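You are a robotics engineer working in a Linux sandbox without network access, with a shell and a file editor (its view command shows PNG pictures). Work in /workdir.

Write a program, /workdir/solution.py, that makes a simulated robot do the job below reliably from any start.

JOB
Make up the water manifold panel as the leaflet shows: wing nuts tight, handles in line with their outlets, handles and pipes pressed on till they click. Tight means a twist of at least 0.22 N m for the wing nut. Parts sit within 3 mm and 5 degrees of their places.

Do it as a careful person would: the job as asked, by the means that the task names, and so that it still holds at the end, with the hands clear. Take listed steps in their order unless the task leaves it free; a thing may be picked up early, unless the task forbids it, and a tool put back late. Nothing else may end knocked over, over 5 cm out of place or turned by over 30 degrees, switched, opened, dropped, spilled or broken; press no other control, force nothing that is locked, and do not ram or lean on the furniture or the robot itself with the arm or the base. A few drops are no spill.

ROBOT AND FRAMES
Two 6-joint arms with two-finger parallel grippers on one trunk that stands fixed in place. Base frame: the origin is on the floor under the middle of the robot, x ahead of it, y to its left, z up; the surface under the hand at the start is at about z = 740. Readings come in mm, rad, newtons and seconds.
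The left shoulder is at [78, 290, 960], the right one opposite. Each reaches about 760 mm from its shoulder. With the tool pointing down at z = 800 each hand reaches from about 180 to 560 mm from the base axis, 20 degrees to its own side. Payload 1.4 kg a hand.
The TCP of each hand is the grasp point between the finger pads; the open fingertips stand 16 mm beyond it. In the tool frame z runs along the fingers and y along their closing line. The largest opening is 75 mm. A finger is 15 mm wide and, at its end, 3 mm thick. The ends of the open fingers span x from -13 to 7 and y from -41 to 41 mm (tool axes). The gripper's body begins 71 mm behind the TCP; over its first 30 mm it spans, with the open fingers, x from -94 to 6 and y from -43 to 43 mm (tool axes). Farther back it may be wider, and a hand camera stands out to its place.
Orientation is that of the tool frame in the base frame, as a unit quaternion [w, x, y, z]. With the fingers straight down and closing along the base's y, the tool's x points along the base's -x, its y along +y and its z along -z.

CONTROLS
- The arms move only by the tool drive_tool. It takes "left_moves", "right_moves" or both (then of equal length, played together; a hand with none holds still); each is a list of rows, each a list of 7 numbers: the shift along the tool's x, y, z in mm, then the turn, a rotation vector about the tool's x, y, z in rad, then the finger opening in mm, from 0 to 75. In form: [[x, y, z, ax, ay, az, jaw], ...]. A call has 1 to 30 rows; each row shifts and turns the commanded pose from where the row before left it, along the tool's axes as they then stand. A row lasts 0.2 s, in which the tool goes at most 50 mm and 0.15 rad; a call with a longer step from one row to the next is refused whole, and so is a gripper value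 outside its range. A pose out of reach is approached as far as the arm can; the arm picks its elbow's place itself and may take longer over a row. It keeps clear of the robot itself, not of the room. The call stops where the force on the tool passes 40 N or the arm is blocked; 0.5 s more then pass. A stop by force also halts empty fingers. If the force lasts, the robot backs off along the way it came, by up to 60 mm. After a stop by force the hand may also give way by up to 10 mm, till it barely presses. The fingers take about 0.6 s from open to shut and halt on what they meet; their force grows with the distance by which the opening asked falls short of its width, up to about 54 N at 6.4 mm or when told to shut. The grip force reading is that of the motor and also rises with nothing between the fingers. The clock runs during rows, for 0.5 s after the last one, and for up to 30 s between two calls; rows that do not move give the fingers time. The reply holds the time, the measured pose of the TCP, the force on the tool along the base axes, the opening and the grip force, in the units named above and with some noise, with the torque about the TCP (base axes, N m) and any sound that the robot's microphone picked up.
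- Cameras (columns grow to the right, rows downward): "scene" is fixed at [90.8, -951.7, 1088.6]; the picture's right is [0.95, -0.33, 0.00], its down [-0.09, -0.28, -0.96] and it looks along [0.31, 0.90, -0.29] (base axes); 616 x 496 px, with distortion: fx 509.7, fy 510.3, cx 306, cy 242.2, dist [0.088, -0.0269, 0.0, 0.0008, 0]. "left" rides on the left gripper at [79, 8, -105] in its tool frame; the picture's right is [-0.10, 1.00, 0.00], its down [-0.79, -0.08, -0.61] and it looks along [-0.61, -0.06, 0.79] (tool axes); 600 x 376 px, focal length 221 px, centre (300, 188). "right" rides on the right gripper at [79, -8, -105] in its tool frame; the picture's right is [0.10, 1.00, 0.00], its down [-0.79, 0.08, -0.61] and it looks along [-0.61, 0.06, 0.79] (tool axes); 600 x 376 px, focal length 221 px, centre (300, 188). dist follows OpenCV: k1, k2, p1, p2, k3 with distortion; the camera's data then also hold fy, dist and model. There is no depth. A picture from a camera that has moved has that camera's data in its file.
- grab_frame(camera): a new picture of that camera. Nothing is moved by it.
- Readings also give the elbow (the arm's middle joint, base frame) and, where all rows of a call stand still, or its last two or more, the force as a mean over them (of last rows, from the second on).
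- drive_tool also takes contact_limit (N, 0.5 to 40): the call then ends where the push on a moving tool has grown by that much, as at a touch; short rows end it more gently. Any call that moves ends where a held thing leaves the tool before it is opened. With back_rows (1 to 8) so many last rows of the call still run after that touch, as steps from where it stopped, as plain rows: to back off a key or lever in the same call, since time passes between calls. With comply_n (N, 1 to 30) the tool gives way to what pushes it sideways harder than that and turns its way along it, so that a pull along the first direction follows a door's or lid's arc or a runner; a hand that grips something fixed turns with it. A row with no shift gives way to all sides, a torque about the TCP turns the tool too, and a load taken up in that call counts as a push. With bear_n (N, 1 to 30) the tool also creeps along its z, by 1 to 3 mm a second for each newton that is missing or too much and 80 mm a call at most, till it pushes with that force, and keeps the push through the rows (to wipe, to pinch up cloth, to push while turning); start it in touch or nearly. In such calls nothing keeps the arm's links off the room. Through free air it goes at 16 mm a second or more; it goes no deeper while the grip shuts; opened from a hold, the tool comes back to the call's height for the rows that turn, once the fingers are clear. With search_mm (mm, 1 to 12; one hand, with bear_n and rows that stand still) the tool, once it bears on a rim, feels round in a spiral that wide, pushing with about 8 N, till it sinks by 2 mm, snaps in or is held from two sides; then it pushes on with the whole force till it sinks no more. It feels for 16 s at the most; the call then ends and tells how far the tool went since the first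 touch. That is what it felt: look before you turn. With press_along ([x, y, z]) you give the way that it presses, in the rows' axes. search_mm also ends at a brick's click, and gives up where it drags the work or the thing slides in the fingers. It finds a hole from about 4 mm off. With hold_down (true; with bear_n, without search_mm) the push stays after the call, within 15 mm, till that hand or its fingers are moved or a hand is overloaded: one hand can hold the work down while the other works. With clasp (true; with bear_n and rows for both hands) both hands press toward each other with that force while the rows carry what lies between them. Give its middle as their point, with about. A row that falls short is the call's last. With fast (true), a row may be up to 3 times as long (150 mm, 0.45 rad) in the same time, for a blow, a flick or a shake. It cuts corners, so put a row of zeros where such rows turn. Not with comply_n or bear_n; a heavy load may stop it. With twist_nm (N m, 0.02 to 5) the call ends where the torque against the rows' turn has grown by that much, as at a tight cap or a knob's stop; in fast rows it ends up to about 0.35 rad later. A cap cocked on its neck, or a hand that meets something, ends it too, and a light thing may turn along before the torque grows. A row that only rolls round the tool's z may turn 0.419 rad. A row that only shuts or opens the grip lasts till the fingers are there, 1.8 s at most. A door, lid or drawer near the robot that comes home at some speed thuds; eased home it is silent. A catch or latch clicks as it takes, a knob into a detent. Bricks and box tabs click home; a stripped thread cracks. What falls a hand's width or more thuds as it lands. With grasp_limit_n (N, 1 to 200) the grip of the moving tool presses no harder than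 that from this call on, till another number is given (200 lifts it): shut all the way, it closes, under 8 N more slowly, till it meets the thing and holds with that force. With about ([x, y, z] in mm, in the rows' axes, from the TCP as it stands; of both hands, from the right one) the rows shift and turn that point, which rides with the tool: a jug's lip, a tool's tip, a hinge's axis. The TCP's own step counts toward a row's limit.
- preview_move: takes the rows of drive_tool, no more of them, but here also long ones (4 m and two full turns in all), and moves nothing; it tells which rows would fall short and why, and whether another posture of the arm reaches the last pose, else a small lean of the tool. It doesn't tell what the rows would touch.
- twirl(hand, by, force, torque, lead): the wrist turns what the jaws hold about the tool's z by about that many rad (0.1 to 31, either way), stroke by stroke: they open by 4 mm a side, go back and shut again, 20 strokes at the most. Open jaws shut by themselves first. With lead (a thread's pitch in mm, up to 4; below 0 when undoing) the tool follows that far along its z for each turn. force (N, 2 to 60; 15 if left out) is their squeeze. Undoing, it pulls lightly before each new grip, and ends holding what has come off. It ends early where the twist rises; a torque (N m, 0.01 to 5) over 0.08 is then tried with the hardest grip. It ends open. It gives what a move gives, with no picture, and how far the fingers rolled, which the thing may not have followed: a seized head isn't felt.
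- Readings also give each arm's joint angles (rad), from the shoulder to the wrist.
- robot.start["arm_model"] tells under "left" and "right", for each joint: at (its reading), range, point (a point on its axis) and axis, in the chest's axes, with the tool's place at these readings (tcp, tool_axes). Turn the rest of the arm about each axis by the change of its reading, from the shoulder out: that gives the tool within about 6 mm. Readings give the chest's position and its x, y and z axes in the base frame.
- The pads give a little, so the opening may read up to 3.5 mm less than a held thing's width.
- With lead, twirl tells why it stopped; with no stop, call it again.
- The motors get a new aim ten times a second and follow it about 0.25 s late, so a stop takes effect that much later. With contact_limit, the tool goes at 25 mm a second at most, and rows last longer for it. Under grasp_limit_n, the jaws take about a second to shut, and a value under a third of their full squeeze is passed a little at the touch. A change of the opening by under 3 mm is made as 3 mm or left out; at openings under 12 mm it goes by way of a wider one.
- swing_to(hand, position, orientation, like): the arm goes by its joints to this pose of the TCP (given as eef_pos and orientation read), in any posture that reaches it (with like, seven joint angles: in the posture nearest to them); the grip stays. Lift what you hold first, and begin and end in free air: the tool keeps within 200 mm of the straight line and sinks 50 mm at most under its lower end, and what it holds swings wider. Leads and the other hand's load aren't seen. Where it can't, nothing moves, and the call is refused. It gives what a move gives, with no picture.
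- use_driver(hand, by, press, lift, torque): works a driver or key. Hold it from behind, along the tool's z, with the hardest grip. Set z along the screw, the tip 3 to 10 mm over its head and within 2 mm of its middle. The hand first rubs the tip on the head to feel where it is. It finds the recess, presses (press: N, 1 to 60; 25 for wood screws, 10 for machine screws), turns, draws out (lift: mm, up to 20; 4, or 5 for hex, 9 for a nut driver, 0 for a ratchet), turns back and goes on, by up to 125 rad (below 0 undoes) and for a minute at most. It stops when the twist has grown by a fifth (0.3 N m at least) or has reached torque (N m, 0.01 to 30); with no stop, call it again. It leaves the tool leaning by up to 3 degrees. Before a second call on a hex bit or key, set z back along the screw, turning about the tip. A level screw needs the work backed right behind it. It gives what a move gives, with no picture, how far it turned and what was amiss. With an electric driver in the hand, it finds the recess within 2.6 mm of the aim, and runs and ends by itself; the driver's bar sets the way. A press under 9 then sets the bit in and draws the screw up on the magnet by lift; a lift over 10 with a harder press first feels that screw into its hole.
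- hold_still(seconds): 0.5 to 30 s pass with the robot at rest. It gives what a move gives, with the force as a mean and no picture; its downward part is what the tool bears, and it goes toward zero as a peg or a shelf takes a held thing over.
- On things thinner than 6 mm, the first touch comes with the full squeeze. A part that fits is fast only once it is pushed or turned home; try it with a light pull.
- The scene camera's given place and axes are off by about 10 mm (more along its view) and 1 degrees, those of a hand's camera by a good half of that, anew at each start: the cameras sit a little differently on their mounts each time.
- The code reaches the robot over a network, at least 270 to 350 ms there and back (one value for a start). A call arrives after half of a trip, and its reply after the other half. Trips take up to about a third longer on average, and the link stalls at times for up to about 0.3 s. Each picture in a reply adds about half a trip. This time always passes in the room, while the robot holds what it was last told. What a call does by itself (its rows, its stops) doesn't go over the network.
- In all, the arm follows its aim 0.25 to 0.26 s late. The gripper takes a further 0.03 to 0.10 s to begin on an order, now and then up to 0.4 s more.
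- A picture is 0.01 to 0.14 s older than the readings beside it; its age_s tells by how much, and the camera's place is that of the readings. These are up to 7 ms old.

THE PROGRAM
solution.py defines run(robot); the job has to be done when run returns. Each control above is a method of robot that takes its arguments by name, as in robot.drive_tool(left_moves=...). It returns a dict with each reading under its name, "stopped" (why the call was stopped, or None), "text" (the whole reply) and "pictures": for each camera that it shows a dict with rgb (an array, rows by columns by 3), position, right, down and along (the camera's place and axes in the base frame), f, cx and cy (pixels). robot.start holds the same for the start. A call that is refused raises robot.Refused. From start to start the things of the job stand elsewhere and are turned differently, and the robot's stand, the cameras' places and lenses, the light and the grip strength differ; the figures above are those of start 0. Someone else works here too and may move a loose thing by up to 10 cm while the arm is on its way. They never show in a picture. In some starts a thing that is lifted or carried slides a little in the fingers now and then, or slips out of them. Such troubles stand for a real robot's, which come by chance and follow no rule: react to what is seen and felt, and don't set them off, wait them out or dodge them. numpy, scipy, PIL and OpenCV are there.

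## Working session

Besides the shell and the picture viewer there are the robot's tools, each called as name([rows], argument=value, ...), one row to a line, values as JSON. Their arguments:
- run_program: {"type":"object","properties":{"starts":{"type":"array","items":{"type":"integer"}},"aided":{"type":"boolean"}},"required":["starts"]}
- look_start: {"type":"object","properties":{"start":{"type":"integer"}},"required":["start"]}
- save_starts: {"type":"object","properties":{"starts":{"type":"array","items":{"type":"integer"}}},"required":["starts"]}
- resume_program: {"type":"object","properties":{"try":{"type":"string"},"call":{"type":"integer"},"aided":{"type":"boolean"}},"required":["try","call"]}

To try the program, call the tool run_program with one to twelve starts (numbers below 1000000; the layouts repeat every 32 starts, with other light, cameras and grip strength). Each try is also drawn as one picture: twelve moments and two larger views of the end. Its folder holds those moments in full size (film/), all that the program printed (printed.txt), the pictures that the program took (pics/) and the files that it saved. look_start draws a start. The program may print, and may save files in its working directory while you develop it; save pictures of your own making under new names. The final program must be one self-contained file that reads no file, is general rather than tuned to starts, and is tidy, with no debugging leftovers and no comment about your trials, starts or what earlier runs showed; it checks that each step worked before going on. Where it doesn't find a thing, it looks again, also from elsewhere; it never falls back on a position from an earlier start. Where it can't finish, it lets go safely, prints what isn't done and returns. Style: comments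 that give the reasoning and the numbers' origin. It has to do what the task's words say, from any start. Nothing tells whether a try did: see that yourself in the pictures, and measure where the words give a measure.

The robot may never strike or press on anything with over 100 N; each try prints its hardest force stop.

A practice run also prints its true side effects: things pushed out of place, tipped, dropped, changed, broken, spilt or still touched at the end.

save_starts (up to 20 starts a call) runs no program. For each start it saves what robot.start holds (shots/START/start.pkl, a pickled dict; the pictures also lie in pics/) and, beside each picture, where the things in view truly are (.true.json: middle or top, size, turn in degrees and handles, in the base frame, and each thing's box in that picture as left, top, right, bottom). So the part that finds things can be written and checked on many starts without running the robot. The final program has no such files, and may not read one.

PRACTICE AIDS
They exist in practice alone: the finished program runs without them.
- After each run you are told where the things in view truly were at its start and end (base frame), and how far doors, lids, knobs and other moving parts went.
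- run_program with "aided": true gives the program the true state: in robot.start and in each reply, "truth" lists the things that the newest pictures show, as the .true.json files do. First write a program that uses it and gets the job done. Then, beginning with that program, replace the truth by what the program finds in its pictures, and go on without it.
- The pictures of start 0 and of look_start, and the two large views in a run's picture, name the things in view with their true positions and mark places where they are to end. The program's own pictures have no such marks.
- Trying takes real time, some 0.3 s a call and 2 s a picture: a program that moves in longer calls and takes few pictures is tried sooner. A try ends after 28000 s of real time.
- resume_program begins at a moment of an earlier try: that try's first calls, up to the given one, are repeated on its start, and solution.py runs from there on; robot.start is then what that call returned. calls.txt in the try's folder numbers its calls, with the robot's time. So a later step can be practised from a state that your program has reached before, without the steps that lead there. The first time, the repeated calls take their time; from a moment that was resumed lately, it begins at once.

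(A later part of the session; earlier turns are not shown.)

```bash
cd /workdir && cat src/find.py src/space.py src/arm.py
```

```text
# ---------------------------------------------------------------- finding things

def colour_mask(view, colour):
    a, b = np.moveaxis(tint(cv2.GaussianBlur(view.rgb, (0, 0), 0.7) * view.limb.balance), -1, 0)
    return (a > 0.17) & (a > 0.9 * b) if colour == RED else (b < -0.13) & (a < -0.02)


def blobs(mask, least):
    count, labels, stats, _ = cv2.connectedComponentsWithStats(mask.astype('u1'))
    return [np.argwhere(labels == k)[:, ::-1].astype(float) for k in range(1, count) if stats[k, 4] >= least]


def ground(view, uv, z, C=None):
    """Where the pixels' rays meet a level plane."""
    C = view.limb.camera if C is None else C
    rays = view.rays(uv) @ C[:3, :3].T
    return C[:3, 3] + rays * (z - C[2, 3]) / np.minimum(rays[..., 2:], -0.05)


def find_strips(view):
    """The middles of the panel's hot and cold strips: two parallel 150 x 26 mm patches, 216 mm apart."""
    strips = {}
    for colour in (RED, BLUE):
        strips[colour] = []
        for uv in blobs(colour_mask(view, colour), 80):
            corners = cv2.boxPoints(cv2.minAreaRect(ground(view, uv, BOARD_Z + 4)[:, :2].astype('f4')))
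            short, long = sorted([corners[1] - corners[0], corners[2] - corners[1]], key=np.linalg.norm)
            sizes = np.linalg.norm([long, short], axis=1)
            if 115 < sizes[0] < 200 and 15 < sizes[1] < 50 and view.inside(uv, 1).all():
                strips[colour].append((np.append(corners.mean(0), BOARD_Z + 4), np.append(unit(long), 0)))
    pairs = [(abs(np.linalg.norm(a - b) - 216) / 55 + abs(u @ unit(a - b)) / 0.3 + abs(v @ unit(a - b)) / 0.3, a, b)
             for a, u in strips[RED] for b, v in strips[BLUE]]
    misfit, hot, cold = min(pairs, key=lambda pair: pair[0], default=(9, None, None))
    return (hot, cold) if misfit < 1.8 else None


def pin(world, view, thing, local, seen, sigma):
    """Draws points of a thing toward the lines of sight through where they seem to be."""
    limb = view.limb
    sights = unit(carry(inv(limb.camera), np.array(seen)))
    A, J, miss = thing.jacobian() - limb.jacobian(camera=True), [], []
    for p, sight in zip(carry(thing.T, np.array(local, float)), sights @ limb.camera[:3, :3].T):
        across = np.eye(3) - np.outer(sight, sight)
        J.append(np.c_[np.cross(p, across), across] @ A)
        miss.append(across @ (limb.camera[:3, 3] - p))
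    world.measure(np.vstack(J), np.concatenate(miss), sigma)


# ---------------------------------------------------------------- free space

def _hand_points():
    """Points on the hand's skin, the side to which the jaws move each, and the margin that each wants."""
    sections = np.vstack([FINGER, [-61, -92, 5, 2.7, 31]])
    rows = []
    for z in (15.5, 13, 10, 6, 2, -3, -8, -14, -20, -27, -34, -42, -51, -61):
        x0, x1, y0, y1 = (np.interp(-z, -sections[:, 0], column) for column in sections.T[1:])
        depth = 15.5 - z
        for x in np.linspace(x0, x1, int((x1 - x0) / (5 + depth / 8)) + 2):
            rows += [(x, side * y, z, side, 1 + depth / 16) for side in (1, -1) for y in (y0, y1)]
    rows += [(x, y, -71, 0, 6) for x in np.linspace(-94, 6, 6) for y in np.linspace(-43, 43, 6)]
    rows += [(x, y, -101, 0, 7) for x in np.linspace(-94, 6, 5) for y in (-46, 0, 46)]
    rows += [(92 + x, y, -116 + z, 0, 8) for x, z in ((-17, 0), (17, 0), (0, 17), (0, -17), (-45, 0), (-75, 0)) for y in (-15, 15)]
    rows += [(x, y, z, 0, 9) for z in (-135, -165, -200) for x, y in
             ((-5, 0), (-25, 32), (-25, -32), (-60, 38), (-60, -38), (-100, 36), (-100, -36), (-132, 15), (-132, -15))]
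    rows = np.array(rows, 'f4')
    return rows[:, :3], rows[:, 3:4] * np.array([0, 0.5, 0], 'f4'), rows[:, 4]


SKIN, SKIN_OPENS, SKIN_MARGIN = _hand_points()


def skin(opening):
    return SKIN + SKIN_OPENS * np.asarray(opening, 'f4')[..., None, None]


class Relief:
    """The room as a map of heights on a 1 mm grid, as one arm has to mind it."""
    CORNER, SIZE = np.array([0, -850]), (950, 1500)
    STEPS = np.array([0, 1, 2, 4, 7, 11, 17], 'f4')   # the map is also kept widened by so many mm
    STAND = 175, 893   # the front edge and the top of the plate that carries the arms

    def __init__(self, things, tray, other=None):
        height = np.full(self.SIZE, BENCH_Z, 'f4')
        height[:self.STAND[0], 350:1350] = self.STAND[1]
        tops = [carry(thing.T, solid.corners) for thing in things for solid in thing.shape.solids]
        # The leaflet stands 220 mm or more behind the tray's middle and leans back by about 28 degrees.
        tops += [carry(tray, box(NONE, 205 + h / 2.2, 400, -300, 300, 0, h + 15).corners) for h in range(0, 280, 15)]
        if other is not None:
            tops += [rod(NONE, 2, p[:2], 125, 0, 1400).corners for p in (other.chain.point[0], other.T[:3, 3])]
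        for corners in sorted(tops, key=lambda c: c[:, 2].max()):
            if corners[:, 2].max() > BENCH_Z:
                hull = cv2.convexHull(np.rint((corners[:, :2] - self.CORNER)[:, ::-1] * 8).astype('i4'))
                cv2.fillConvexPoly(height, hull, float(corners[:, 2].max()), shift=3)
        self.height, maps = height, [height]
        for r in range(int(self.STEPS[-1])):
            height = cv2.dilate(height, cv2.getStructuringElement(cv2.MORPH_RECT if r % 3 == 1 else cv2.MORPH_CROSS, (3, 3)))
            if r + 1 in self.STEPS:
                maps.append(height)
        self.maps = np.array(maps).reshape(len(maps), -1)

    def cells(self, p):
        i = np.rint(p[..., :2] - self.CORNER).astype('i4')
        return i[..., 0].clip(0, self.SIZE[0] - 1) * self.SIZE[1] + i[..., 1].clip(0, self.SIZE[1] - 1)

    def top(self, p, step=0):
        return self.maps[step][self.cells(p)]

    def gap(self, p):
        """About how far points are from what stands there; a gap below counts double, as heights are surer."""
        cells, gap = self.cells(p), -99
        for r, heights in zip(self.STEPS, self.maps):
            gap = np.maximum(gap, np.minimum(r + 0.5, 2 * (p[..., 2] - heights[cells])))
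        return gap

    def slack(self, T, opening, held=None):
        """The hand's least gap at each of these poses, as a multiple of the margin that it wants."""
        T, slack = T.astype('f4'), np.zeros(len(T))
        opening = np.broadcast_to(opening, len(T))
        for i in range(0, len(T), 500):
            part = slice(i, i + 500)
            slack[part] = (self.gap(carry(T[part], skin(opening[part]))) / SKIN_MARGIN).min(1)
        return slack if held is None else np.minimum(slack, self.gap(carry(T, held)).min(1) / 2)

    def hides(self, eyes, p):
        """Whether something stands between each eye and the point; the first 25 mm are its own."""
        way = eyes - p
        steps = p + unit(way)[:, None] * np.arange(25, 200, 3)[:, None]
        steps = np.where(np.linalg.norm(steps - p, axis=2, keepdims=True) < np.linalg.norm(way, axis=1)[:, None, None], steps, eyes[:, None])
        return (self.top(steps, 4) > steps[..., 2]).any(1)


# ---------------------------------------------------------------- moving

class Trouble(Exception):
    """A step did not work; the message says how."""


def tool(azimuth, lean, roll=0):
    """The fingers lean from straight down toward the azimuth, and the hand is rolled about them."""
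    return spin(UP, azimuth) @ spin([0, -1, 0], lean) @ spin(UP, roll) @ DOWN


def poses(R, p):
    T = np.zeros(np.broadcast_shapes(R.shape[:-2], np.shape(p)[:-1]) + (4, 4))
    T[..., :3, :3], T[..., :3, 3], T[..., 3, 3] = R, p, 1
    return T


def moved(T, shift):
    return poses(T[..., :3, :3], T[..., :3, 3] + shift)


def backed(T, way):
    return moved(T, -way * T[..., :3, 2])


def apart(A, B):
    """The distance and the angle between two poses."""
    return np.linalg.norm(A[:3, 3] - B[:3, 3]), np.linalg.norm(rotvec(A[:3, :3].T @ B[:3, :3]))


def between(A, B, step, turn):
    distance, angle = apart(A, B)
    count = int(max(distance / step, angle / turn)) + 1
    v = rotvec(A[:3, :3].T @ B[:3, :3])
    return [pose(A[:3, :3] @ rot(v * t), A[:3, 3] + (B[:3, 3] - A[:3, 3]) * t) for t in np.arange(1, count + 1) / count]


class Arm(Limb):
    """Poses given to it are true ones; its aim is the pose last commanded, in the readings' terms."""

    def __init__(self, world, robot, hand):
        super().__init__(world, robot.start, hand)
        self.robot, self.side = robot, 1 if hand == 'left' else -1
        self.aim, self.jaw = read_pose(robot.start, hand), 75.0
        self.other = self.held = self.reply = None
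        self.rest = np.array([-1.05, -0.2, 1.9, 1.35, np.pi / 2, 0])   # hand down, out at its own side

    @property
    def read(self):
        return self.chain.fk(self.q)

    def note(self, reply):
        for arm in self, self.other:
            arm.reply = reply
            arm.set(arm.chain.ik(read_pose(reply, arm.hand))[0], reply[arm.hand + '_opening'])

    def drive(self, aims, rest=0, **how):
        """Runs through these aims and rests; returns why it was stopped, if it was."""
        rows = []
        for aim in aims:
            step, self.aim = inv(self.aim) @ aim, aim
            rows.append([float(x) for x in (*step[:3, 3], *rotvec(step[:3, :3]), self.jaw)])
        rows += [[0.0] * 6 + [float(self.jaw)]] * rest
        for first in range(0, len(rows), 30):
            self.note(self.robot.drive_tool(**{self.hand + '_moves': rows[first:first + 30]}, **how))
            if self.reply['stopped'] or 'bear_n' in how:
                self.aim = self.read
            if self.reply['stopped']:
                return self.reply['stopped']

    def grip(self, opening, **how):
        self.jaw = float(np.clip(opening, 0, 75))
        self.drive([], 3, **how)

    def line(self, T, step=10, rest=1, **how):
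        """Goes straight to a pose, keeping the lead that the aim has over the soft joints."""
        lead = self.chain.ik(self.aim)[0] - self.q
        return self.drive(between(self.aim, self.chain.fk(self.reading(T) + lead), step, 0.1), rest, **how)

    def settle(self, T, within=0.6, tries=3):
        """Corrects what the joints' friction and sag have left."""
        for _ in range(tries):
            distance, angle = apart(self.T, T)
            if distance < within and angle < within / 40:
                break
            self.line(T, 5, 2)

    def reaches(self, T, relief):
        """The room to the joints' limits at these poses; below 0 also where the forearm comes too low."""
        room = self.room(T)
        near = np.nonzero(room > 0)[0]
        if len(near):
            F = self.chain.frames(self.chain.ik(inv(self._base()) @ T[near])[0])[2]
            elbow, joint = self.chain.point[2:4]
            forearm = carry(self._base() @ F, joint + np.outer([-0.1, 0, 0.1, 0.2, 0.35], elbow - joint))
            room[near[(forearm[..., 2] - relief.top(forearm, -1)).min(1) < 50]] = -1
        return room

    def held_points(self):
        return None if self.held is None else carry(self.held.local, self.held.shape.points).astype('f4')

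    def way_to(self, q, relief):
        """Joint angles along a free way to q: the straight one, raised at the shoulder as far as needed."""
        t = np.linspace(0, 1, 121)[:, None]
        best, best_slack = None, -np.inf
        for lift, early in [(0, 0)] + [(lift, early) for lift in (0.08, 0.18, 0.3, 0.5) for early in (0, 0.15)]:
            along = np.clip((t - early) / (1 - 2 * early), 0, 1)
            way = self.q + (q - self.q) * along
            way[:, 1] -= lift * np.sin(np.pi * np.minimum(np.minimum(t, 1 - t) * 2, 0.5))[:, 0]
            T = self._base() @ self.chain.fk(way + self._bend(self.q) * (1 - along) + self._bend(q) * along)
            slack = relief.slack(T, max(self.opening, self.jaw), self.held_points())
            # The moving tool trails and cuts corners, so the margin grows away from both ends.
            from_end = np.minimum(*(np.linalg.norm(T[:, :3, 3] - end[:3, 3], axis=1) for end in (T[0], T[-1])))
            wanted = np.minimum(min(slack[0], slack[-1], 1) - 0.2 + from_end / 25, 1.9)
            if (slack - wanted).min() > best_slack:
                best, best_slack = way, (slack - wanted).min()
            if best_slack >= 0:
                break
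        return best if best_slack > -0.8 else None

    def go(self, T, relief, rest=3):
        """Takes the hand through free air to a pose."""
        if max(np.divide(apart(self.aim, self.read), (5, 0.04))) > 1:
            self.aim = self.read
        way = self.way_to(self.reading(T), relief)
        if way is None:
            raise Trouble('no free way for the %s arm' % self.hand)
        way += np.linspace(1, 0, len(way))[:, None] * (self.chain.ik(self.aim)[0] - self.q)
        A = self.chain.fk(way)
        turns = np.arccos(np.clip((np.einsum('nij,nij->n', A[1:, :3, :3], A[:-1, :3, :3]) - 1) / 2, -1, 1))
        rows = np.r_[0, np.cumsum(np.maximum(np.linalg.norm(np.diff(A[:, :3, 3], axis=0), axis=1) / 36, turns / 0.13))]
        # The speed rises over the first three rows and falls over the last three.
        count = int(rows[-1]) + 5
        speed = np.minimum(np.minimum(np.arange(count), np.arange(count)[::-1]) + 1, 4)
        at = np.cumsum(speed) / speed.sum() * rows[-1]
        stopped = self.drive(self.chain.fk(np.array([np.interp(at, rows, joint) for joint in way.T]).T), rest)
        if stopped or apart(self.T, T)[0] > 25:
            self.aim = self.read
            raise Trouble('the %s arm fell short: %s' % (self.hand, stopped))

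    def picture(self):
        view = View(self, self.robot.grab_frame(camera=self.hand)['pictures'][self.hand])
        self.set(view.q)
        self.age()
        return view
```

```bash
cd /workdir && cat src/plan.py src/work.py exp/debug.py exp/e1.py tools/mk.sh tools/lg.py
```

```text
# ---------------------------------------------------------------- grips and routes

X, Y, Z = np.eye(3)
NEVER = 1e3   # the cost of what cannot be done


def round_about(axis, first, angles):
    return [spin(axis, a) @ first for a in np.radians(angles)]


class Kind:
    """A sort of part: its shape, how it can lie, what turns leave it the same, and how it can be held.

    A pinch is a point of the part, the closing lines through it, its width there, how far
    beyond the TCP that point may lie, and a cost that grows as the hold gets less sure."""

    def __init__(self, name, shape, rests, same, pinches, clear=5, mass=0.0):
        self.name, self.shape, self.mass = name, shape, mass
        self.rests = [self.resting(spin(X, np.radians(a))) for a in rests]
        self.same = np.array([pose(R, shape.middle * Z - R @ (shape.middle * Z)) for R in same])
        grips = []
        for point, lines, width, depths, cost in pinches:
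            for y in lines + [-y for y in lines]:
                for z in round_about(y, unit(np.cross(y, np.cross(y, Z)) if abs(y[2]) < 0.9 else X), range(0, 360, 10)):
                    R = np.array([np.cross(y, z), y, z]).T
                    # The pad's middle lies 2 mm to the fingers' wide side; near their tips it holds less well.
                    grips += [(pose(R, point - R @ [-2 + max(d - 10, 0) / 2, 0, d]), width, cost + max(d - 6, 0) ** 2 / 40) for d in depths]
        T, width, cost = map(np.array, zip(*grips))
        fits = shape.depth(carry(T, skin(width)), 1).max(1) < 0.8
        for way in (0, 8, 16, 28):
            fits[fits] = shape.depth(carry(backed(T[fits], way), skin(width[fits] + 2 * clear)), 3).max(1) < -2
        self.grips, self.width, self.cost = T[fits], width[fits], cost[fits]
        self.opening = self.width + 2 * clear

    def resting(self, R):
        """The pose in which the part, turned so, touches a plane with its middle over the origin."""
        return pose(R, np.r_[-(R @ self.shape.middle)[:2], -(self.shape.corners @ R[2]).min()])


def manifold_kind(colour):
    side = 1 if colour == RED else -1
    # The middle branch lies under the centre of mass; the body offers room between the branches.
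    pinches = [(np.array([side * x, 0, 0]), round_about(X, Y, range(-40, 41, 10)), 20.3, (8,), 0) for x in (33, 41)]
    pinches += [(np.array([0, y, 0]), round_about(Y, X, range(-30, 31, 10)), 30.4, (8,), 0.6) for y in (25, -25)]
    return Kind('hot manifold' if colour == RED else 'cold manifold', manifold_shape(colour), (0,), [np.eye(3)], pinches, mass=0.3)


def bar_kind():
    pinches = [(np.array([x, 0, z]), [Y], 16, (8, 11, 12.5), abs(x) / 60) for x in (-30, -24, 0, 24, 30) for z in (3.5, 8.5)]
    pinches += [(np.array([0, 0, 6]), [Z], 12, (8, 11), 0)]
    same = [spin(Z, a) @ spin(X, b) for a in (0, np.pi) for b in (0, np.pi)]
    return Kind('clamp bar', bar_shape(), (0, 90), same, pinches)


def nut_kind():
    pinches = [(np.array([0, 0, 6.5]), [Y], 13.6, (8, 11, 12.5), 0), (np.array([0, 0, 14.5]), [X], 37.6, (8, 10.5, 12.5), 0.3)]
    return Kind('wing nut', nut_shape(), (0, 90), [np.eye(3), spin(Z, np.pi)], pinches)


def handle_kind(colour):
    pinches = [(np.array([0, 0, 10]), [Y], 16, (7, 10, 12), 0), (np.array([0, 0, 10]), [X], 39.6, (7, 10, 12), 0.1),
               (np.array([0, 0, 8.5]), [Z], 17, (7, 10, 12), 0.1)]
    return Kind('red handle' if colour == RED else 'blue handle', handle_shape(colour), (0, 87, 180),
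                [np.eye(3), spin(Z, np.pi)], pinches)


def pipe_kind(colour):
    pinches = [(np.array([0, 0, z]), round_about(Z, X, range(0, 180, 15)), 16, depths, cost)
               for z, depths, cost in ((72, (0, 9), 0), (18, (0, 9), 0))]
    same = [spin(Z, a) @ spin(X, b) for a in np.radians(range(0, 360, 15)) for b in (0, np.pi)]
    return Kind('red pipe' if colour == RED else 'blue pipe', pipe_shape(colour), (0, 90), same, pinches)


def grip_costs(arm, relief, kind, places, rise, lean_cost=1.0):
    """What it costs to have each grip on the part at each of these places, and to get to and from it."""
    T = (places[:, None] @ kind.grips).reshape(-1, 4, 4)
    opening, cost = np.tile(kind.opening, len(places)), np.full(len(T), NEVER)
    lean = np.arccos(np.clip(-T[:, 2, 2], -1, 1))
    ok = np.nonzero(lean < 0.92)[0]
    room, slack = np.full((2, len(T)), 9.)
    ways = lambda T: (T, backed(T, 35), moved(T, rise * UP))
    for k in range(3):
        room[ok] = np.minimum(room[ok], arm.reaches(ways(T[ok])[k], relief))
        ok = ok[room[ok] > 0.04]
    for way in (0, 14, 35):
        slack[ok] = np.minimum(slack[ok], relief.slack(backed(T[ok], way), opening[ok]))
        ok = ok[slack[ok] > 0.55]
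    # A closing line that slopes shoves the part with its lower finger.
    cost[ok] = lean_cost * (lean[ok] / 0.6) ** 2 + 1.2 / slack[ok] ** 2 + 0.08 / room[ok] + 3 * T[ok, 2, 1] ** 2
    return cost.reshape(len(places), -1)


# ---------------------------------------------------------------- looking and handling

class Part(Thing):
    def __init__(self, world, kind):
        super().__init__(world, kind.name, kind.shape)
        self.kind, self.fitted = kind, False

    @property
    def middle(self):
        return carry(self.T, self.shape.middle[None])[0]


class Bench:
    """The robot with all that it knows about the work."""

    def __init__(self, robot):
        self.robot, self.world, self.views = robot, World(), []
        self.arms = left, right = [Arm(self.world, robot, hand) for hand in ('left', 'right')]
        left.other, right.other = right, left
        self.panel, self.tray = Thing(self.world, 'panel', panel_shape()), Thing(self.world, 'tray', tray_shape())

        def several(kind, count):
            return [Part(self.world, kind) for _ in range(count)]

        self.manifolds = {colour: Part(self.world, manifold_kind(colour)) for colour in (RED, BLUE)}
        self.bars, self.nuts = several(bar_kind(), 2), several(nut_kind(), 2)
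        self.handles = {colour: several(handle_kind(colour), 3) for colour in (RED, BLUE)}
        self.pipes = {colour: several(pipe_kind(colour), 3) for colour in (RED, BLUE)}
        self.parts = [m for m in self.world.members if isinstance(m, Part)]

    def standing(self, but=()):
        """All that has been found and is not in a hand."""
        return [t for t in self.world.things() if not isinstance(t.carrier, Arm) and t not in but]

    def relief(self, arm, but=()):
        tray = self.tray if self.tray.local is not None else None
        return Relief(self.standing(but), tray.T if tray else pose(None, [400, -100, MAT_Z]), arm.other)

    def look(self, arm):
        """Takes a picture and fits all that is known to it."""
        view = arm.picture()
        view.report = self.world.fit(view, self.standing() + [arm.fingers] + [arm.held] * (arm.held is not None))
        self.world.even_out(view)
        self.views.append(view)
        return view

    def viewpoint(self, arm, target, relief, distance, unlike=()):
        """A near pose from which the hand's camera sees the point freely, from a new side, and its cost."""
        count = 2500
        azimuth, lean, roll, u, v, far = DICE.uniform([-np.pi, 0, -np.pi, -0.3, -0.5, distance[0]],
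                                                      [np.pi, 0.75, np.pi, 0.3, -0.25, distance[1]], (count, 6)).T
        R = tool(azimuth, lean, roll)
        seen = carry(arm.lens, unit(np.c_[u, v, np.ones(count)]) * far[:, None])
        T = poses(R, target - np.einsum('nij,nj->ni', R, seen))
        T = T[arm.reaches(T, relief) > 0.15]
        eyes = (T @ arm.lens)[:, :3, 3]
        sights = unit(eyes - target)
        cost = np.linalg.norm((arm.chain.ik(T)[0] - arm.q) * [1, 1, 1, 0.5, 0.5, 0.3], axis=1) + 6 * (0.75 - sights[:, 2]).clip(0)
        for sight in unlike:
            cost += 6 * (0.65 - np.linalg.norm(sights - sight, axis=1)).clip(0)
        best = np.argsort(cost)[:300]
        best = best[(relief.slack(T[best], max(arm.opening, arm.jaw), arm.held_points()) > 1.9) & ~relief.hides(eyes[best], target)]
        return (T[best[0]], cost[best[0]]) if len(best) else (None, NEVER)

    def use(self, arm):
        """Makes room for this arm by sending the other to its rest."""
        if abs(arm.other.q - arm.rest).max() > 0.2:
            relief = Relief(self.standing(), self.tray.T if self.tray.local is not None else pose(None, [400, -100, MAT_Z]))
            arm.other.go(arm.other.true(arm.rest), relief, 0)

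    def inspect(self, arm, target, count=2, distance=(150, 210)):
        """Looks at a point from so many sides."""
        self.use(arm)
        relief, views = self.relief(arm), []
        for _ in range(count):
            T, _ = self.viewpoint(arm, target, relief, distance, [unit(v.camera[:3, 3] - target) for v in views])
            if T is not None:
                arm.go(T, relief)
                views.append(self.look(arm))
        return views

    def take(self, part, arm, grip, rise):
        kind = part.kind
        G = kind.grips[grip]
        self.use(arm)
        arm.jaw = kind.opening[grip]
        arm.go(backed(part.T @ G, 35), self.relief(arm))
        part.loosen(spread(Z, 0.02, 0.01, 0.7, 0.3))
        self.look(arm)
        arm.line(backed(part.T @ G, 14), rest=2)
        arm.settle(backed(part.T @ G, 14), 1, 2)
        self.look(arm)
        arm.line(part.T @ G, 5, 2)
        arm.settle(part.T @ G, 0.8, 2)
        # The jaws centre the part and square it to their pads; the rest of its pose stays as it was.
        off = inv(arm.T) @ part.T @ G
        step = np.r_[rotvec(off[:3, :3]), off[:3, 3]] * [0, 1, 0, 1, 0, 1]
        arm.grip(0)
        if not -4 < arm.opening - kind.width[grip] < 2:
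            raise Trouble('the grip on the %s reads %.1f mm' % (part.name, arm.opening))
        A = adjoint(G)
        part.put(arm.T @ nudge(step) @ inv(G), A @ np.diag(np.array([0.04, 0.06, 0.06, 1, 0.5, 1]) ** 2) @ A.T, arm)
        arm.held, arm.load = part, kind.mass
        arm.line(moved(arm.T, rise * UP), 8, 2)
        self.look(arm)

    def hover(self, arm, goal, height, within=0.5):
        """Brings the held part to a height over its goal, looking and correcting; goal() is its newest estimate."""
        def target():
            return moved(goal() @ inv(arm.held.local), height * UP)

        arm.line(target(), 6, 2)
        arm.settle(target(), 2 * within, 1)
        self.look(arm)
        arm.settle(target(), within)

    def let_go(self, arm, T, carrier, opening):
        part = arm.held
        arm.grip(opening)
        part.put(T, spread(Z, 0.04, 0.02, 1.2, 1), carrier)
        arm.held, arm.load = None, 0
        arm.line(backed(arm.T, 35), 9, 2)
        return self.look(arm)

# ---- development only
import pickle, time, os, sys, traceback
np.set_printoptions(suppress=True, linewidth=200, precision=2)
LOG = dict(views=[], calls=[]); T0 = time.time(); NCALL = [0]; VERBOSE = [0]
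def say(*a):
    s = '[%d %.0fs] ' % (NCALL[0], time.time() - T0) + ' '.join(str(x) for x in a)
    open('trace.txt', 'a').write(s + '\n')
def err(A, B):
    return np.r_[A[:3, 3] - B[:3, 3], np.degrees(rotvec(A[:3, :3] @ B[:3, :3].T))].round(1)
class Spy:
    def __init__(s, r): s.r = r; s.start = r.start; s.Refused = r.Refused; s.truth = r.start.get('truth')
    def __getattr__(s, n):
        f = getattr(s.r, n)
        def g(**k):
            NCALL[0] += 1; out = f(**k)
            if out.get('truth'): s.truth = out['truth']
            LOG['calls'].append((NCALL[0], n, k, {a: b for a, b in out.items() if a != 'pictures'}))
            if n != 'grab_frame':
                h = k.get('hand') or ('left' if 'left_moves' in k else 'right')
                extra = [l for l in out['text'].split('\n') if not l.startswith(('time', 'left', 'right', 'chest'))]
                if VERBOSE[0] or out['stopped'] or extra:
                    say('   ', n, len(k.get(h + '_moves', [])), {a: b for a, b in k.items() if 'moves' not in a}, out.get(h + '_eef_pos'), 'F', out.get(h + '_mean force', out.get(h + '_force')), 'M', out.get(h + '_ft_torque'), 'o', out.get(h + '_opening'), out['stopped'] or '', extra or '')
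            return out
        return g
def state(b):
    m = b.world.members
    return dict(P=b.world.P.copy(), m=[{k: (('ref', m.index(v)) if any(v is x for x in m) else v) for k, v in t.__dict__.items()
        if k in ('local', 'carrier', 'fitted', 'error', 'q', 'q_seen', 'load', 'balance', 'aim', 'jaw', 'held', 'mount', 'seat', 'opening')} for t in m])
def restore(b, s):
    m = b.world.members; b.world.P = s['P'].copy() if 'P' in s else b.world.P
    for t, d in zip(m, s['m']):
        for k, v in d.items():
            if k != 'opening': setattr(t, k, m[v[1]] if isinstance(v, tuple) and len(v) and isinstance(v[0], str) and v[0] == 'ref' else v)
        if 'opening' in d: t.set(t.q, d['opening'])
def mark(b, name):
    say('MARK', name); pickle.dump(dict(state(b), call=NCALL[0], start={k: v for k, v in START[0].items()}), open('mark_%s.pkl' % name, 'wb'))
START = [None]
_look = Bench.look
def look(s, arm, *a, **k):
    import copy
    v = _look(s, arm, *a, **k); st = state(s); del st['P']; LOG['views'].append(dict(copy.deepcopy(st), call=NCALL[0], hand=arm.hand))
    say('look', len(LOG['views']) - 1, arm.hand[0], ' '.join('%s %.2f' % (''.join(w[:3] for w in t.name.split()[:2]), q) for t, (q, n) in v.report.items() if n > 40 and (q < .6 or t is arm.held or t is s.panel)))
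    return v
Bench.look = look
def run(robot):
    r = Spy(robot); START[0] = robot.start
    try: experiment(r)
    except Exception: print(traceback.format_exc()[-400:]); say(traceback.format_exc())
    LOG['start'] = START[0]; pickle.dump(LOG, open('log.pkl', 'wb')); print('calls', NCALL[0], 'secs', round(time.time() - T0))
def resumed(robot, path):
    s = pickle.load(open(path, 'rb')); now = robot.start; robot.start = START[0] = s['start']; b = Bench(robot); restore(b, s); NCALL[0] = s['call']
    if 'left_eef_pos' in now: b.arms[0].note(now)
    return b
def aided_start(b):
    robot = b.robot; tr = robot.start['truth']; w = b.world; Zr = lambda a: rot(UP * np.radians(a))
    for a in b.arms:
        v = View(a, robot.start['pictures'][a.hand]); a.set(v.q); w.fit(v, [a.fingers], 3, 32); a.jaw = 0
    t = [t for t in tr if 'panel' in t['name']][0]; P = pose(Zr(t['yaw'] + 90), [*t['centre'][:2], BOARD_Z])
    for a in b.arms:
        b.use(a); rel = b.relief(a)
        a.go(pose(tool(0, .1), [300, P[1, 3] + a.side * 150, 1000]), rel)
        for i in range(4):
            if i:
                T, _ = b.viewpoint(a, b.panel.T[:3, 3], b.relief(a), (260, 340), [unit(v.camera[:3, 3] - b.panel.T[:3, 3]) for v in b.views[-i:]]); a.go(T, b.relief(a))
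            v = a.picture(); s = find_strips(v)
            if b.panel.local is None:
                d = s[0] - s[1]; b.panel.put(pose(rot(UP * np.arctan2(d[1], d[0])), (s[0] + s[1]) / 2 - UP * 4), spread(UP, .2, .001, 40, .1))
                b.tray.put(moved(b.panel.T, -18 * UP), spread(UP, .2, .001, 40, .1)); b.tray.local = None
            elif s: pin(w, v, b.panel, [[108.2, 0, 4], [-108.2, 0, 4]], s, 4)
            rep = w.fit(v, [b.panel, a.fingers], 3); w.even_out(v); b.views.append(v); say('cal', bool(s), [round(q, 2) for q, n in rep.values()])
    M = b.panel.T @ inv(P); left = list(b.parts)
    def add(name, T):
        p = [p for p in left if p.name == name][0]; left.remove(p); p.put(M @ T, spread(T[2, :3], .03, .002, 1.5, .3))
    b.tray.put(moved(b.panel.T, -18 * UP), spread(UP, .03, .002, 3, .3))
    for t in tr:
        n, p, y = t['name'], np.array(t['centre']), t['yaw']; col = RED if 'red' in n or 'hot' in n else BLUE
        if 'manifold' in n and 'panel' not in n: k = 1 if col == RED else -1; R = Zr(y + 90 * k); add(n, pose(R, [*(p - R @ [36 * k, 6.3, 0])[:2], 773]))
        elif 'bar' in n: add(n, pose(Zr(y + 90), [*p[:2], 754]))
        elif 'handle' in n: R = Zr(y + 90) @ rot([np.radians(t['tilt']), 0, 0]); add(n.replace('valve ', ''), pose(R, p - R @ [0, 0, 9]))
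        elif 'nut' in n: R = Zr(y) @ rot([np.radians(t['tilt']), 0, 0]); add(n, pose(R, p - R @ [0, 0, 10]))
    for s, n in ((1, 'blue pipe'), (-1, 'red pipe')):
        for x, y in RACK: add(n, P @ pose(None, [x, s * y, -18]))
def best_direct(b, part, goals, rise_a, rise_b, lean=1.0, arms=None):
    best = (NEVER,)
    for arm in arms or b.arms:
        q = arm.other.q; arm.other.set(arm.rest); rel = b.relief(arm, [part]); arm.other.set(q); k = part.kind
        c = grip_costs(arm, rel, k, part.T[None], rise_a)[0] + k.cost + grip_costs(arm, rel, k, goals, rise_b, lean)
        i, g = np.unravel_index(c.argmin(), c.shape)
        if c[i, g] < best[0]: best = c[i, g], arm, g, i
    if len(best) > 1:
        g = best[2]; say('plan', part.name, round(best[0], 2), best[1].hand, 'w', k.width[g], 'z pick', (part.T @ k.grips[g])[:3, 2], 'z place', (goals[best[3]] @ k.grips[g])[:3, 2], 'G', k.grips[g][:3, 3])
    return best
def experiment(robot):
    say(os.getcwd(), os.path.exists('/workdir/src/plan.py'), os.cpu_count())
    b = Bench(robot); say('built', [len(p.kind.grips) for p in b.parts]); aided_start(b); mark(b, 'cal')
    for col, side in ((RED, 1), (BLUE, -1)):
        m = b.manifolds[col]; seat = pose(None, [side * SEAT_X, 0, SEAT_Z]); goal = lambda: b.panel.T @ seat
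        c, arm, g, i = best_direct(b, m, goal()[None], 40, 50)
        b.inspect(arm, m.middle, 2, (220, 300)); VERBOSE[0] = 1
        b.take(m, arm, g, 40); say('in hand', err(m.local, inv(m.kind.grips[g])))
        arm.go(moved(goal() @ inv(m.local), 50 * UP), b.relief(arm)); b.look(arm); say('at 50', err(m.T, goal()))
        b.hover(arm, goal, 24); say('at 24', err(m.T, goal()))
        arm.line(moved(goal() @ inv(m.local), -4 * UP), 5, 3); say('down', err(m.T, goal()))
        b.let_go(arm, goal(), b.panel, m.kind.opening[g]); say('seated', err(m.T, goal())); VERBOSE[0] = 0
        b.inspect(arm, m.middle, 1, (220, 300)); say('seated', err(m.T, goal()))
    mark(b, 'manifolds')
    for bar in b.bars:
        side = np.sign((inv(b.panel.T) @ bar.T)[1, 3]); seats = pose(None, [0, side * STUD_Y, BAR_Z]) @ bar.kind.same
        c, arm, g, i = best_direct(b, bar, b.panel.T @ seats, 30, 40); goal = lambda: b.panel.T @ seats[i]
        b.inspect(arm, bar.middle, 1); VERBOSE[0] = 1
        b.take(bar, arm, g, 30); say('in hand', err(bar.local, inv(bar.kind.grips[g])))
        arm.go(moved(goal() @ inv(bar.local), 42 * UP), b.relief(arm)); b.look(arm); say('at 42', err(bar.T, goal()))
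        b.hover(arm, goal, 30); say('at 30', err(bar.T, goal()))
        arm.line(moved(goal() @ inv(bar.local), -3 * UP), 4, 3); say('down', err(bar.T, goal()))
        b.let_go(arm, goal(), b.panel, bar.kind.opening[g]); say('seated', err(bar.T, goal())); VERBOSE[0] = 0
    mark(b, 'bars')
#!/bin/sh
# mk.sh [experiment]: builds solution.py (with the development hooks if an experiment is named)
cd /workdir
F=""; for f in head kin solid shapes world find space arm plan work job; do [ -f src/$f.py ] && F="$F src/$f.py"; done
if [ -n "$1" ]; then cat $F exp/debug.py $(for e in "$@"; do echo exp/$e.py; done) > solution.py; else cat $F > solution.py; fi
python3 -m py_compile solution.py
import sys,os,glob,json; os.chdir('/workdir'); sys.path.insert(0,'tools')
for f in 'head kin solid shapes world find space arm plan work job'.split():
    if os.path.exists(f'src/{f}.py'): exec(compile(open(f'src/{f}.py').read(),f'src/{f}.py','exec'))
exec(open('exp/debug.py').read().replace('Bench.look = look',''))
from crops import grid
def say(*a): print(*a)
class Run:
    def __init__(s,name):
        s.dir=glob.glob(f'runs/{name}*')[0]; s.L=pickle.load(open(s.dir+'/log.pkl','rb')); s.start=s.L['start']; s._b=None
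        s.pics=[c[0] for c in s.L['calls'] if c[1]=='grab_frame']; s.files=sorted(f for f in glob.glob(s.dir+'/pics/*.png') if not os.path.basename(f).startswith('000'))
    @property
    def b(s):
        if s._b is None: s._b=Bench(s)
        return s._b
    def picture(s,call):
        f=s.files[s.pics.index(call)]; p=json.load(open(f[:-4]+'.json')); p['rgb']=cv2.imread(f)[...,::-1]; return p
    def view(s,i):
        e=s.L['views'][i]; import copy; restore(s.b,copy.deepcopy(e)); a=s.b.arms[e['hand']=='right']; v=View(a,s.picture(e['call'])); v.camera=a.camera; return v
    def show(s,i,z=3,crop=(170,40,430,230),dots=True):
        v=s.view(i); im=overlay(s.b.world,v,z,crop=crop,dots=dots); cv2.putText(im,str(i),(3,18),0,.6,(255,255,0),2); return im
def overlay(w,v,s=3,things=None,crop=None,dots=True):
    things=things or [t for t in w.things() if t.name!='palm']
    e=Edges(v,things,[t for t in w.things() if t not in things],3); im=cv2.resize(v.rgb[...,::-1],None,fx=s,fy=s,interpolation=cv2.INTER_CUBIC)
    im=(255*(im/255)**.75).astype('u1')
    if len(e.uv) and dots:
        o,sc=e.pick(np.zeros(len(e.uv)),np.ones(len(e.uv)))
        for u,a,b in zip(e.uv,o,sc): cv2.circle(im,tuple(((u+.5)*s).astype(int)),0 if s<3 else 1,(255,0,255) if abs(a)>1 else (0,255,0) if b>.3 else (0,255,255),-1)
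    if crop: im=im[int(crop[1]*s):int(crop[3]*s),int(crop[0]*s):int(crop[2]*s)]
    return im[::-1,::-1].copy()
if __name__=='__main__':
    r=Run(sys.argv[1]); I=eval(sys.argv[2]); k=eval('dict(%s)'%(sys.argv[3] if len(sys.argv)>3 else '')); n=k.pop('n',2)
    cv2.imwrite('view/a.png',grid([r.show(i,**k) for i in I],n))
```

View /workdir/start0/pics/000_scene.png

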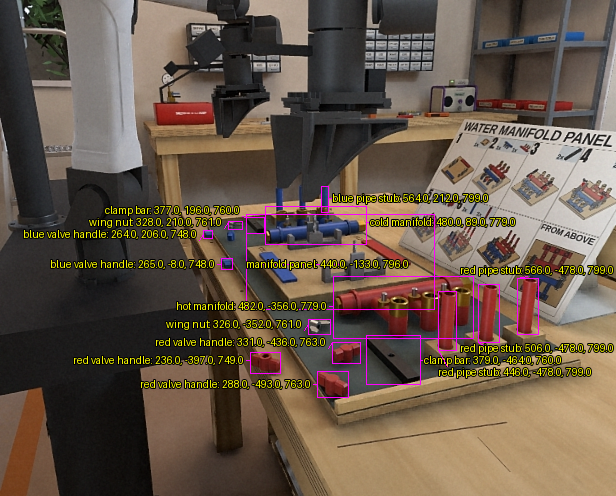

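```bash
cd /workdir && ls runs/007_start0 runs/007_start0/* | head -40; cat runs/007_start0/trace.txt | cut -c1-220 | head -120
```

```text
runs/007_start0/calls.txt
runs/007_start0/film.png
runs/007_start0/log.pkl
runs/007_start0/mark_cal.pkl
runs/007_start0/mark_manifolds.pkl
runs/007_start0/printed.txt
runs/007_start0/solution.py
runs/007_start0/trace.txt

runs/007_start0:
calls.txt
film
film.png
log.pkl
mark_cal.pkl
mark_manifolds.pkl
pics
printed.txt
solution.py
trace.txt

runs/007_start0/film:
00_0s.png
01_30s.png
02_48s.png
03_70s.png
04_80s.png
05_100s.png
06_118s.png
07_144s.png
08_167s.png
09_202s.png
10_227s.png
11_258s.png

runs/007_start0/pics:
000_left.json
000_left.png
000_right.json
000_right.png
[0 0s] /workdir/runs/007_start0 True 2
[0 11s] built [340, 340, 2264, 2264, 432, 432, 648, 648, 648, 648, 648, 648, 3360, 3360, 3360, 3360, 3360, 3360]
[3 22s] cal True [np.float64(0.87), np.float64(0.42)]
[5 27s] cal False [np.float64(0.76), np.float64(0.59)]
[7 32s] cal False [np.float64(0.93), np.float64(0.58)]
[10 39s] cal True [np.float64(0.77), np.float64(0.61)]
[13 46s] cal True [np.float64(0.92), np.float64(0.51)]
[15 51s] cal True [np.float64(0.97), np.float64(0.34)]
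[17 55s] cal False [np.float64(0.95), np.float64(0.44)]
[19 60s] cal False [np.float64(0.89), np.float64(0.47)]
[19 60s] MARK cal
[19 61s] plan hot manifold 1.19 right w 20.3 z pick [-0.   -0.17 -0.98] z place [ 0.17 -0.   -0.98] G [29.64  0.    7.53]
[21 66s] look 0 r pan 0.88 fin 0.59
[23 70s] look 1 r pan 0.96 bluhan 0.45 bluhan 0.34 fin 0.40
[24 74s]     drive_tool 28 {} [473.9, -345.1, 813.7] F [2.97, 0.07, -1.06] M [-0.03, 0.05, 0.09] o 30.0  
[25 76s] look 2 r pan 0.97 fin 0.51
[26 77s]     drive_tool 4 {} [477.7, -349.7, 799.0] F [-2.05, 0.76, 2.17] M [0.05, 0.07, 0.04] o 30.0  
[27 78s]     drive_tool 3 {} [478.6, -350.2, 795.4] F [-6.77, 0.76, 1.33] M [0.07, -0.04, 0.07] o 30.0  
[28 79s]     drive_tool 3 {} [477.1, -349.7, 795.2] F [-0.16, -0.21, 0.77] M [0.03, -0.07, 0.03] o 30.0  
[29 80s] look 3 r pan 1.00 fin 0.44
[30 82s]     drive_tool 5 {} [474.1, -351.7, 784.1] F [-0.57, 1.02, 2.33] M [0.0, 0.01, -0.01] o 30.0  
[31 83s]     drive_tool 3 {} [475.4, -351.8, 780.5] F [-5.26, 1.36, 1.88] M [0.02, 0.01, -0.06] o 30.0  
[32 84s]     drive_tool 3 {} [477.3, -351.1, 781.9] F [-4.55, 0.76, 0.94] M [0.02, -0.03, -0.06] o 30.0  
[33 88s]     drive_tool 3 {} [476.8, -350.9, 782.0] F [4.54, -0.47, 1.45] M [0.06, 0.45, -0.07] o 19.6  
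[34 92s]     drive_tool 8 {} [475.2, -350.9, 816.7] F [0.57, -0.12, -6.44] M [0.03, -0.05, -0.02] o 19.6  
[35 94s] look 4 r pan 1.00 fin 0.52 hotman 0.80
[35 94s] in hand [-0.7 -0.  -0.  -0.   0.2  0.1]
[36 99s]     drive_tool 20 {} [501.4, -133.8, 862.1] F [-2.7, -0.9, -2.42] M [-0.02, -0.07, -0.05] o 19.6  
[37 101s] look 5 r pan 0.86 hotman 0.79
[37 101s] at 50 [ 2.9 -2.4 55.1 -0.1 -0.9 -0.2]
[38 104s]     drive_tool 8 {} [496.9, -132.9, 832.6] F [-0.75, -0.74, -0.44] M [-0.04, 0.05, -0.01] o 19.6  
[39 105s]     drive_tool 3 {} [497.8, -131.5, 829.2] F [-0.49, -0.4, -1.41] M [-0.1, 0.01, -0.04] o 19.6  
[40 107s] look 6 r pan 0.71 hotman 0.75
[41 109s]     drive_tool 3 {} [500.4, -131.1, 830.6] F [-6.09, -2.43, -2.48] M [-0.05, -0.02, -0.03] o 19.6  
[42 111s]     drive_tool 3 {} [499.5, -129.9, 830.0] F [-2.53, -1.36, -1.79] M [-0.01, -0.08, 0.07] o 19.6  
[43 112s]     drive_tool 3 {} [498.3, -131.2, 829.3] F [3.93, 1.32, -2.44] M [0.0, -0.07, 0.03] o 19.6  
[43 112s] at 24 [-0.9  0.1 23.  -0.1  0.1  0.2]
[44 118s]     drive_tool 9 {} [499.3, -131.3, 806.7] F [0.27, 0.32, 2.96] M [-0.04, -0.26, -0.04] o 19.6  
[44 118s] down [ 0.2  0.   0.4  0.1 -0.   0.1]
[45 121s]     drive_tool 3 {} [498.7, -131.5, 805.8] F [-0.05, -0.28, 2.75] M [-0.08, 0.02, 0.05] o 30.8  
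[46 123s]     drive_tool 6 {} [493.0, -132.5, 835.8] F [1.25, -0.02, -3.41] M [-0.02, -0.08, 0.05] o 30.8  
[47 124s] look 7 r pan 0.77 fin 0.57
[47 124s] seated [ 0.1  0.8  0.2  0.2 -0.8  0.2]
[49 127s] look 8 r pan 0.82
[49 127s] seated [ 0.1  0.8  0.2  0.2 -0.8  0.2]
[49 128s] plan cold manifold 2.14 left w 20.3 z pick [-0.17 -0.17 -0.97] z place [ 0.17 -0.17 -0.97] G [-44.36   1.31   7.42]
[52 136s] look 9 l pan 0.64 bluhan 0.15 fin 0.58
[54 139s] look 10 l pan 0.47 bluhan 0.24 fin 0.59
[55 143s]     drive_tool 30 {} [482.8, 106.8, 818.7] F [-6.34, 3.04, 0.3] M [0.08, -0.09, 0.04] o 30.0  
[56 145s] look 11 l pan 0.70 bluhan 0.60 fin 0.56
[57 147s]     drive_tool 5 {} [472.9, 101.8, 796.5] F [-1.28, 0.81, 2.28] M [0.08, -0.01, -0.04] o 30.0  
[58 147s]     drive_tool 3 {} [473.7, 101.2, 792.8] F [-1.67, 1.08, 1.08] M [0.09, 0.01, 0.01] o 30.0  
[59 148s]     drive_tool 3 {} [474.1, 101.7, 792.4] F [4.29, -2.23, 0.17] M [0.06, 0.0, 0.04] o 30.0  
[60 150s] look 12 l fin 0.38
[61 152s]     drive_tool 5 {} [474.3, 100.2, 784.9] F [-7.52, 3.47, 1.49] M [0.07, 0.0, 0.02] o 30.0  
[62 153s]     drive_tool 3 {} [472.8, 99.3, 779.1] F [6.73, -2.8, -0.52] M [0.02, 0.03, -0.04] o 30.0  
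[63 154s]     drive_tool 3 {} [474.8, 99.9, 781.4] F [-2.68, 1.45, -1.57] M [-0.03, -0.05, -0.06] o 30.0  
[64 157s]     drive_tool 3 {} [475.0, 99.8, 782.6] F [-9.43, 3.92, -0.3] M [0.02, -0.11, -0.03] o 20.6  
[65 161s]     drive_tool 8 {} [475.5, 100.6, 817.2] F [1.82, -0.72, -5.94] M [-0.01, -0.01, -0.03] o 20.6  
[66 163s] look 13 l fin 0.35 colman 0.62
[66 163s] in hand [-0.5 -0.2 -0.7  1.3  0.4 -0.5]
[67 170s]     drive_tool 20 {} [365.2, -128.5, 861.9] F [-8.01, 10.62, -4.32] M [-0.01, 0.14, -0.05] o 20.6  
[68 172s] look 14 l pan 0.83 fin 0.30 colman 0.58
[68 172s] at 50 [-2.1  1.5 54.8  1.   0.3 -0.1]
[69 176s]     drive_tool 8 {} [366.5, -128.0, 827.1] F [4.67, -5.98, -2.01] M [0.07, 0.1, -0.04] o 20.4  
[70 177s]     drive_tool 3 {} [367.1, -129.6, 827.7] F [0.57, -0.61, -5.35] M [0.05, 0.08, 0.0] o 20.4  
[71 179s] look 15 l pan 0.88 fin 0.30 colman 0.59
[72 182s]     drive_tool 3 {} [369.8, -132.1, 833.5] F [3.3, -4.06, -4.17] M [0.01, 0.04, -0.05] o 20.4  
[73 184s]     drive_tool 3 {} [368.4, -130.4, 832.1] F [2.4, -3.94, -4.76] M [0.01, -0.05, 0.02] o 20.4  
[73 184s] at 24 [ 0.4  0.2 24.1 -0.2 -0.1  0.2]
[74 187s]     drive_tool 9 {} [367.3, -130.2, 810.5] F [-0.16, 0.31, -1.03] M [0.08, 0.07, 0.01] o 20.4  
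[74 187s] down [-0.6  0.8  2.4  0.1 -0.  -0.2]
[75 189s]     drive_tool 3 {} [368.3, -131.7, 810.6] F [-3.69, 4.7, -0.4] M [0.06, 0.02, -0.04] o 30.4  
[76 190s]     drive_tool 6 {} [364.7, -128.1, 841.5] F [5.86, -6.95, -1.15] M [0.01, -0.11, 0.0] o 30.4  
[77 192s] look 16 l pan 0.80 hotman 0.37
[77 192s] seated [-0.7  0.5  0.8 -0.3  0.1  0.1]
[79 197s] look 17 l pan 0.76
[79 197s] seated [-0.7  0.5  0.9 -0.3 -0.   0.1]
[79 197s] MARK manifolds
[79 198s] plan clamp bar 2.44 right w 16 z pick [ 0. -0. -1.] z place [ 0. -0. -1.] G [-23.25   0.    21.  ]
[82 206s] look 18 r 
[83 208s]     drive_tool 10 {} [384.5, -487.9, 815.1] F [-5.22, 3.21, 0.94] M [0.02, -0.07, 0.13] o 25.6  
[84 209s] look 19 r 
[85 210s]     drive_tool 5 {} [379.3, -488.1, 792.1] F [-0.89, -0.43, 2.47] M [0.05, 0.02, 0.06] o 25.6  
[86 211s]     drive_tool 3 {} [379.4, -487.6, 790.2] F [-0.95, -0.05, 1.88] M [0.07, 0.01, 0.06] o 25.6  
[87 212s] look 20 r 
[88 213s]     drive_tool 5 {} [380.4, -489.4, 777.9] F [-0.3, 0.32, 2.49] M [0.08, 0.03, -0.02] o 25.6  
[89 214s]     drive_tool 3 {} [379.4, -488.5, 777.0] F [0.33, -0.15, 1.82] M [0.05, 0.01, 0.0] o 25.6  
[90 215s]     drive_tool 3 {} [381.1, -489.1, 776.9] F [-4.28, 3.72, 1.46] M [0.01, 0.01, -0.07] o 25.6  
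[91 218s]     drive_tool 3 {} [380.8, -489.1, 776.9] F [0.46, -0.48, 1.94] M [0.16, 0.05, -0.11] o 15.4  
[92 222s]     drive_tool 6 {} [381.2, -490.8, 801.7] F [1.1, 0.01, -4.52] M [-0.02, -0.06, -0.08] o 15.4  
[93 223s] look 21 r clabar 0.88
[93 223s] in hand [ 0.2 -0.4 -0.3  0.7  2.1 -0.5]
[94 230s]     drive_tool 23 {} [468.5, -227.7, 882.8] F [-6.41, -0.86, -2.13] M [-0.07, -0.04, -0.06] o 15.4  
[95 232s] look 22 r pan 0.77 clabar 0.86
[95 232s] at 42 [ 5.9 -2.3 46.9  0.3 -1.5 -0.9]
[96 234s]     drive_tool 6 {} [462.4, -225.9, 868.0] F [-0.73, -0.77, 0.69] M [-0.06, 0.0, -0.09] o 15.4  
[97 236s]     drive_tool 3 {} [463.0, -223.7, 864.3] F [1.14, -0.49, 0.53] M [-0.02, 0.05, -0.06] o 15.4  
[98 237s] look 23 r pan 0.77 clabar 0.77
[99 240s]     drive_tool 3 {} [462.2, -224.7, 862.8] F [4.34, 0.63, -0.86] M [-0.03, 0.02, -0.05] o 15.4  
[100 241s]     drive_tool 3 {} [464.7, -224.4, 864.8] F [-3.21, -0.15, -3.14] M [-0.01, -0.07, -0.08] o 15.4  
[101 243s]     drive_tool 3 {} [463.3, -223.7, 864.6] F [6.66, 1.04, -1.83] M [-0.02, -0.06, -0.01] o 15.4  
[101 243s] at 30 [ 0.3  0.4 29.6 -0.  -0.1  0.1]
[102 250s]     drive_tool 12 {} [461.0, -224.1, 844.0] F [1.32, -0.68, 17.63] M [-0.12, 0.27, 0.01] o 15.4  
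[102 250s] down [-1.8 -0.   8.9 -0.  -0.2  0.2]
[103 255s]     drive_tool 3 {} [463.8, -224.2, 839.4] F [-1.86, -0.4, -0.36] M [-0.02, -0.02, 0.0] o 26.4  
[104 256s]     drive_tool 6 {} [459.7, -225.2, 865.9] F [1.74, 0.31, -2.9] M [-0.03, -0.07, -0.07] o 26.4  
[105 258s] look 24 r pan 0.79
[105 258s] seated [ 0.8 -0.6  0.4  0.1  1.4  1.2]
[105 258s] Traceback (most recent call last):
  File "solution.py", line 1252, in run
    try: experiment(r)
         ~~~~~~~~~~^^^
  File "solution.py", line 1314, in experiment
    c, arm, g, i = best_direct(b, bar, b.panel.T @ seats, 30, 40); goal = lambda: b.panel.T @ seats[i]
    ^^^^^^^^^^^^
ValueError: not enough values to unpack (expected 4, got 1)
```

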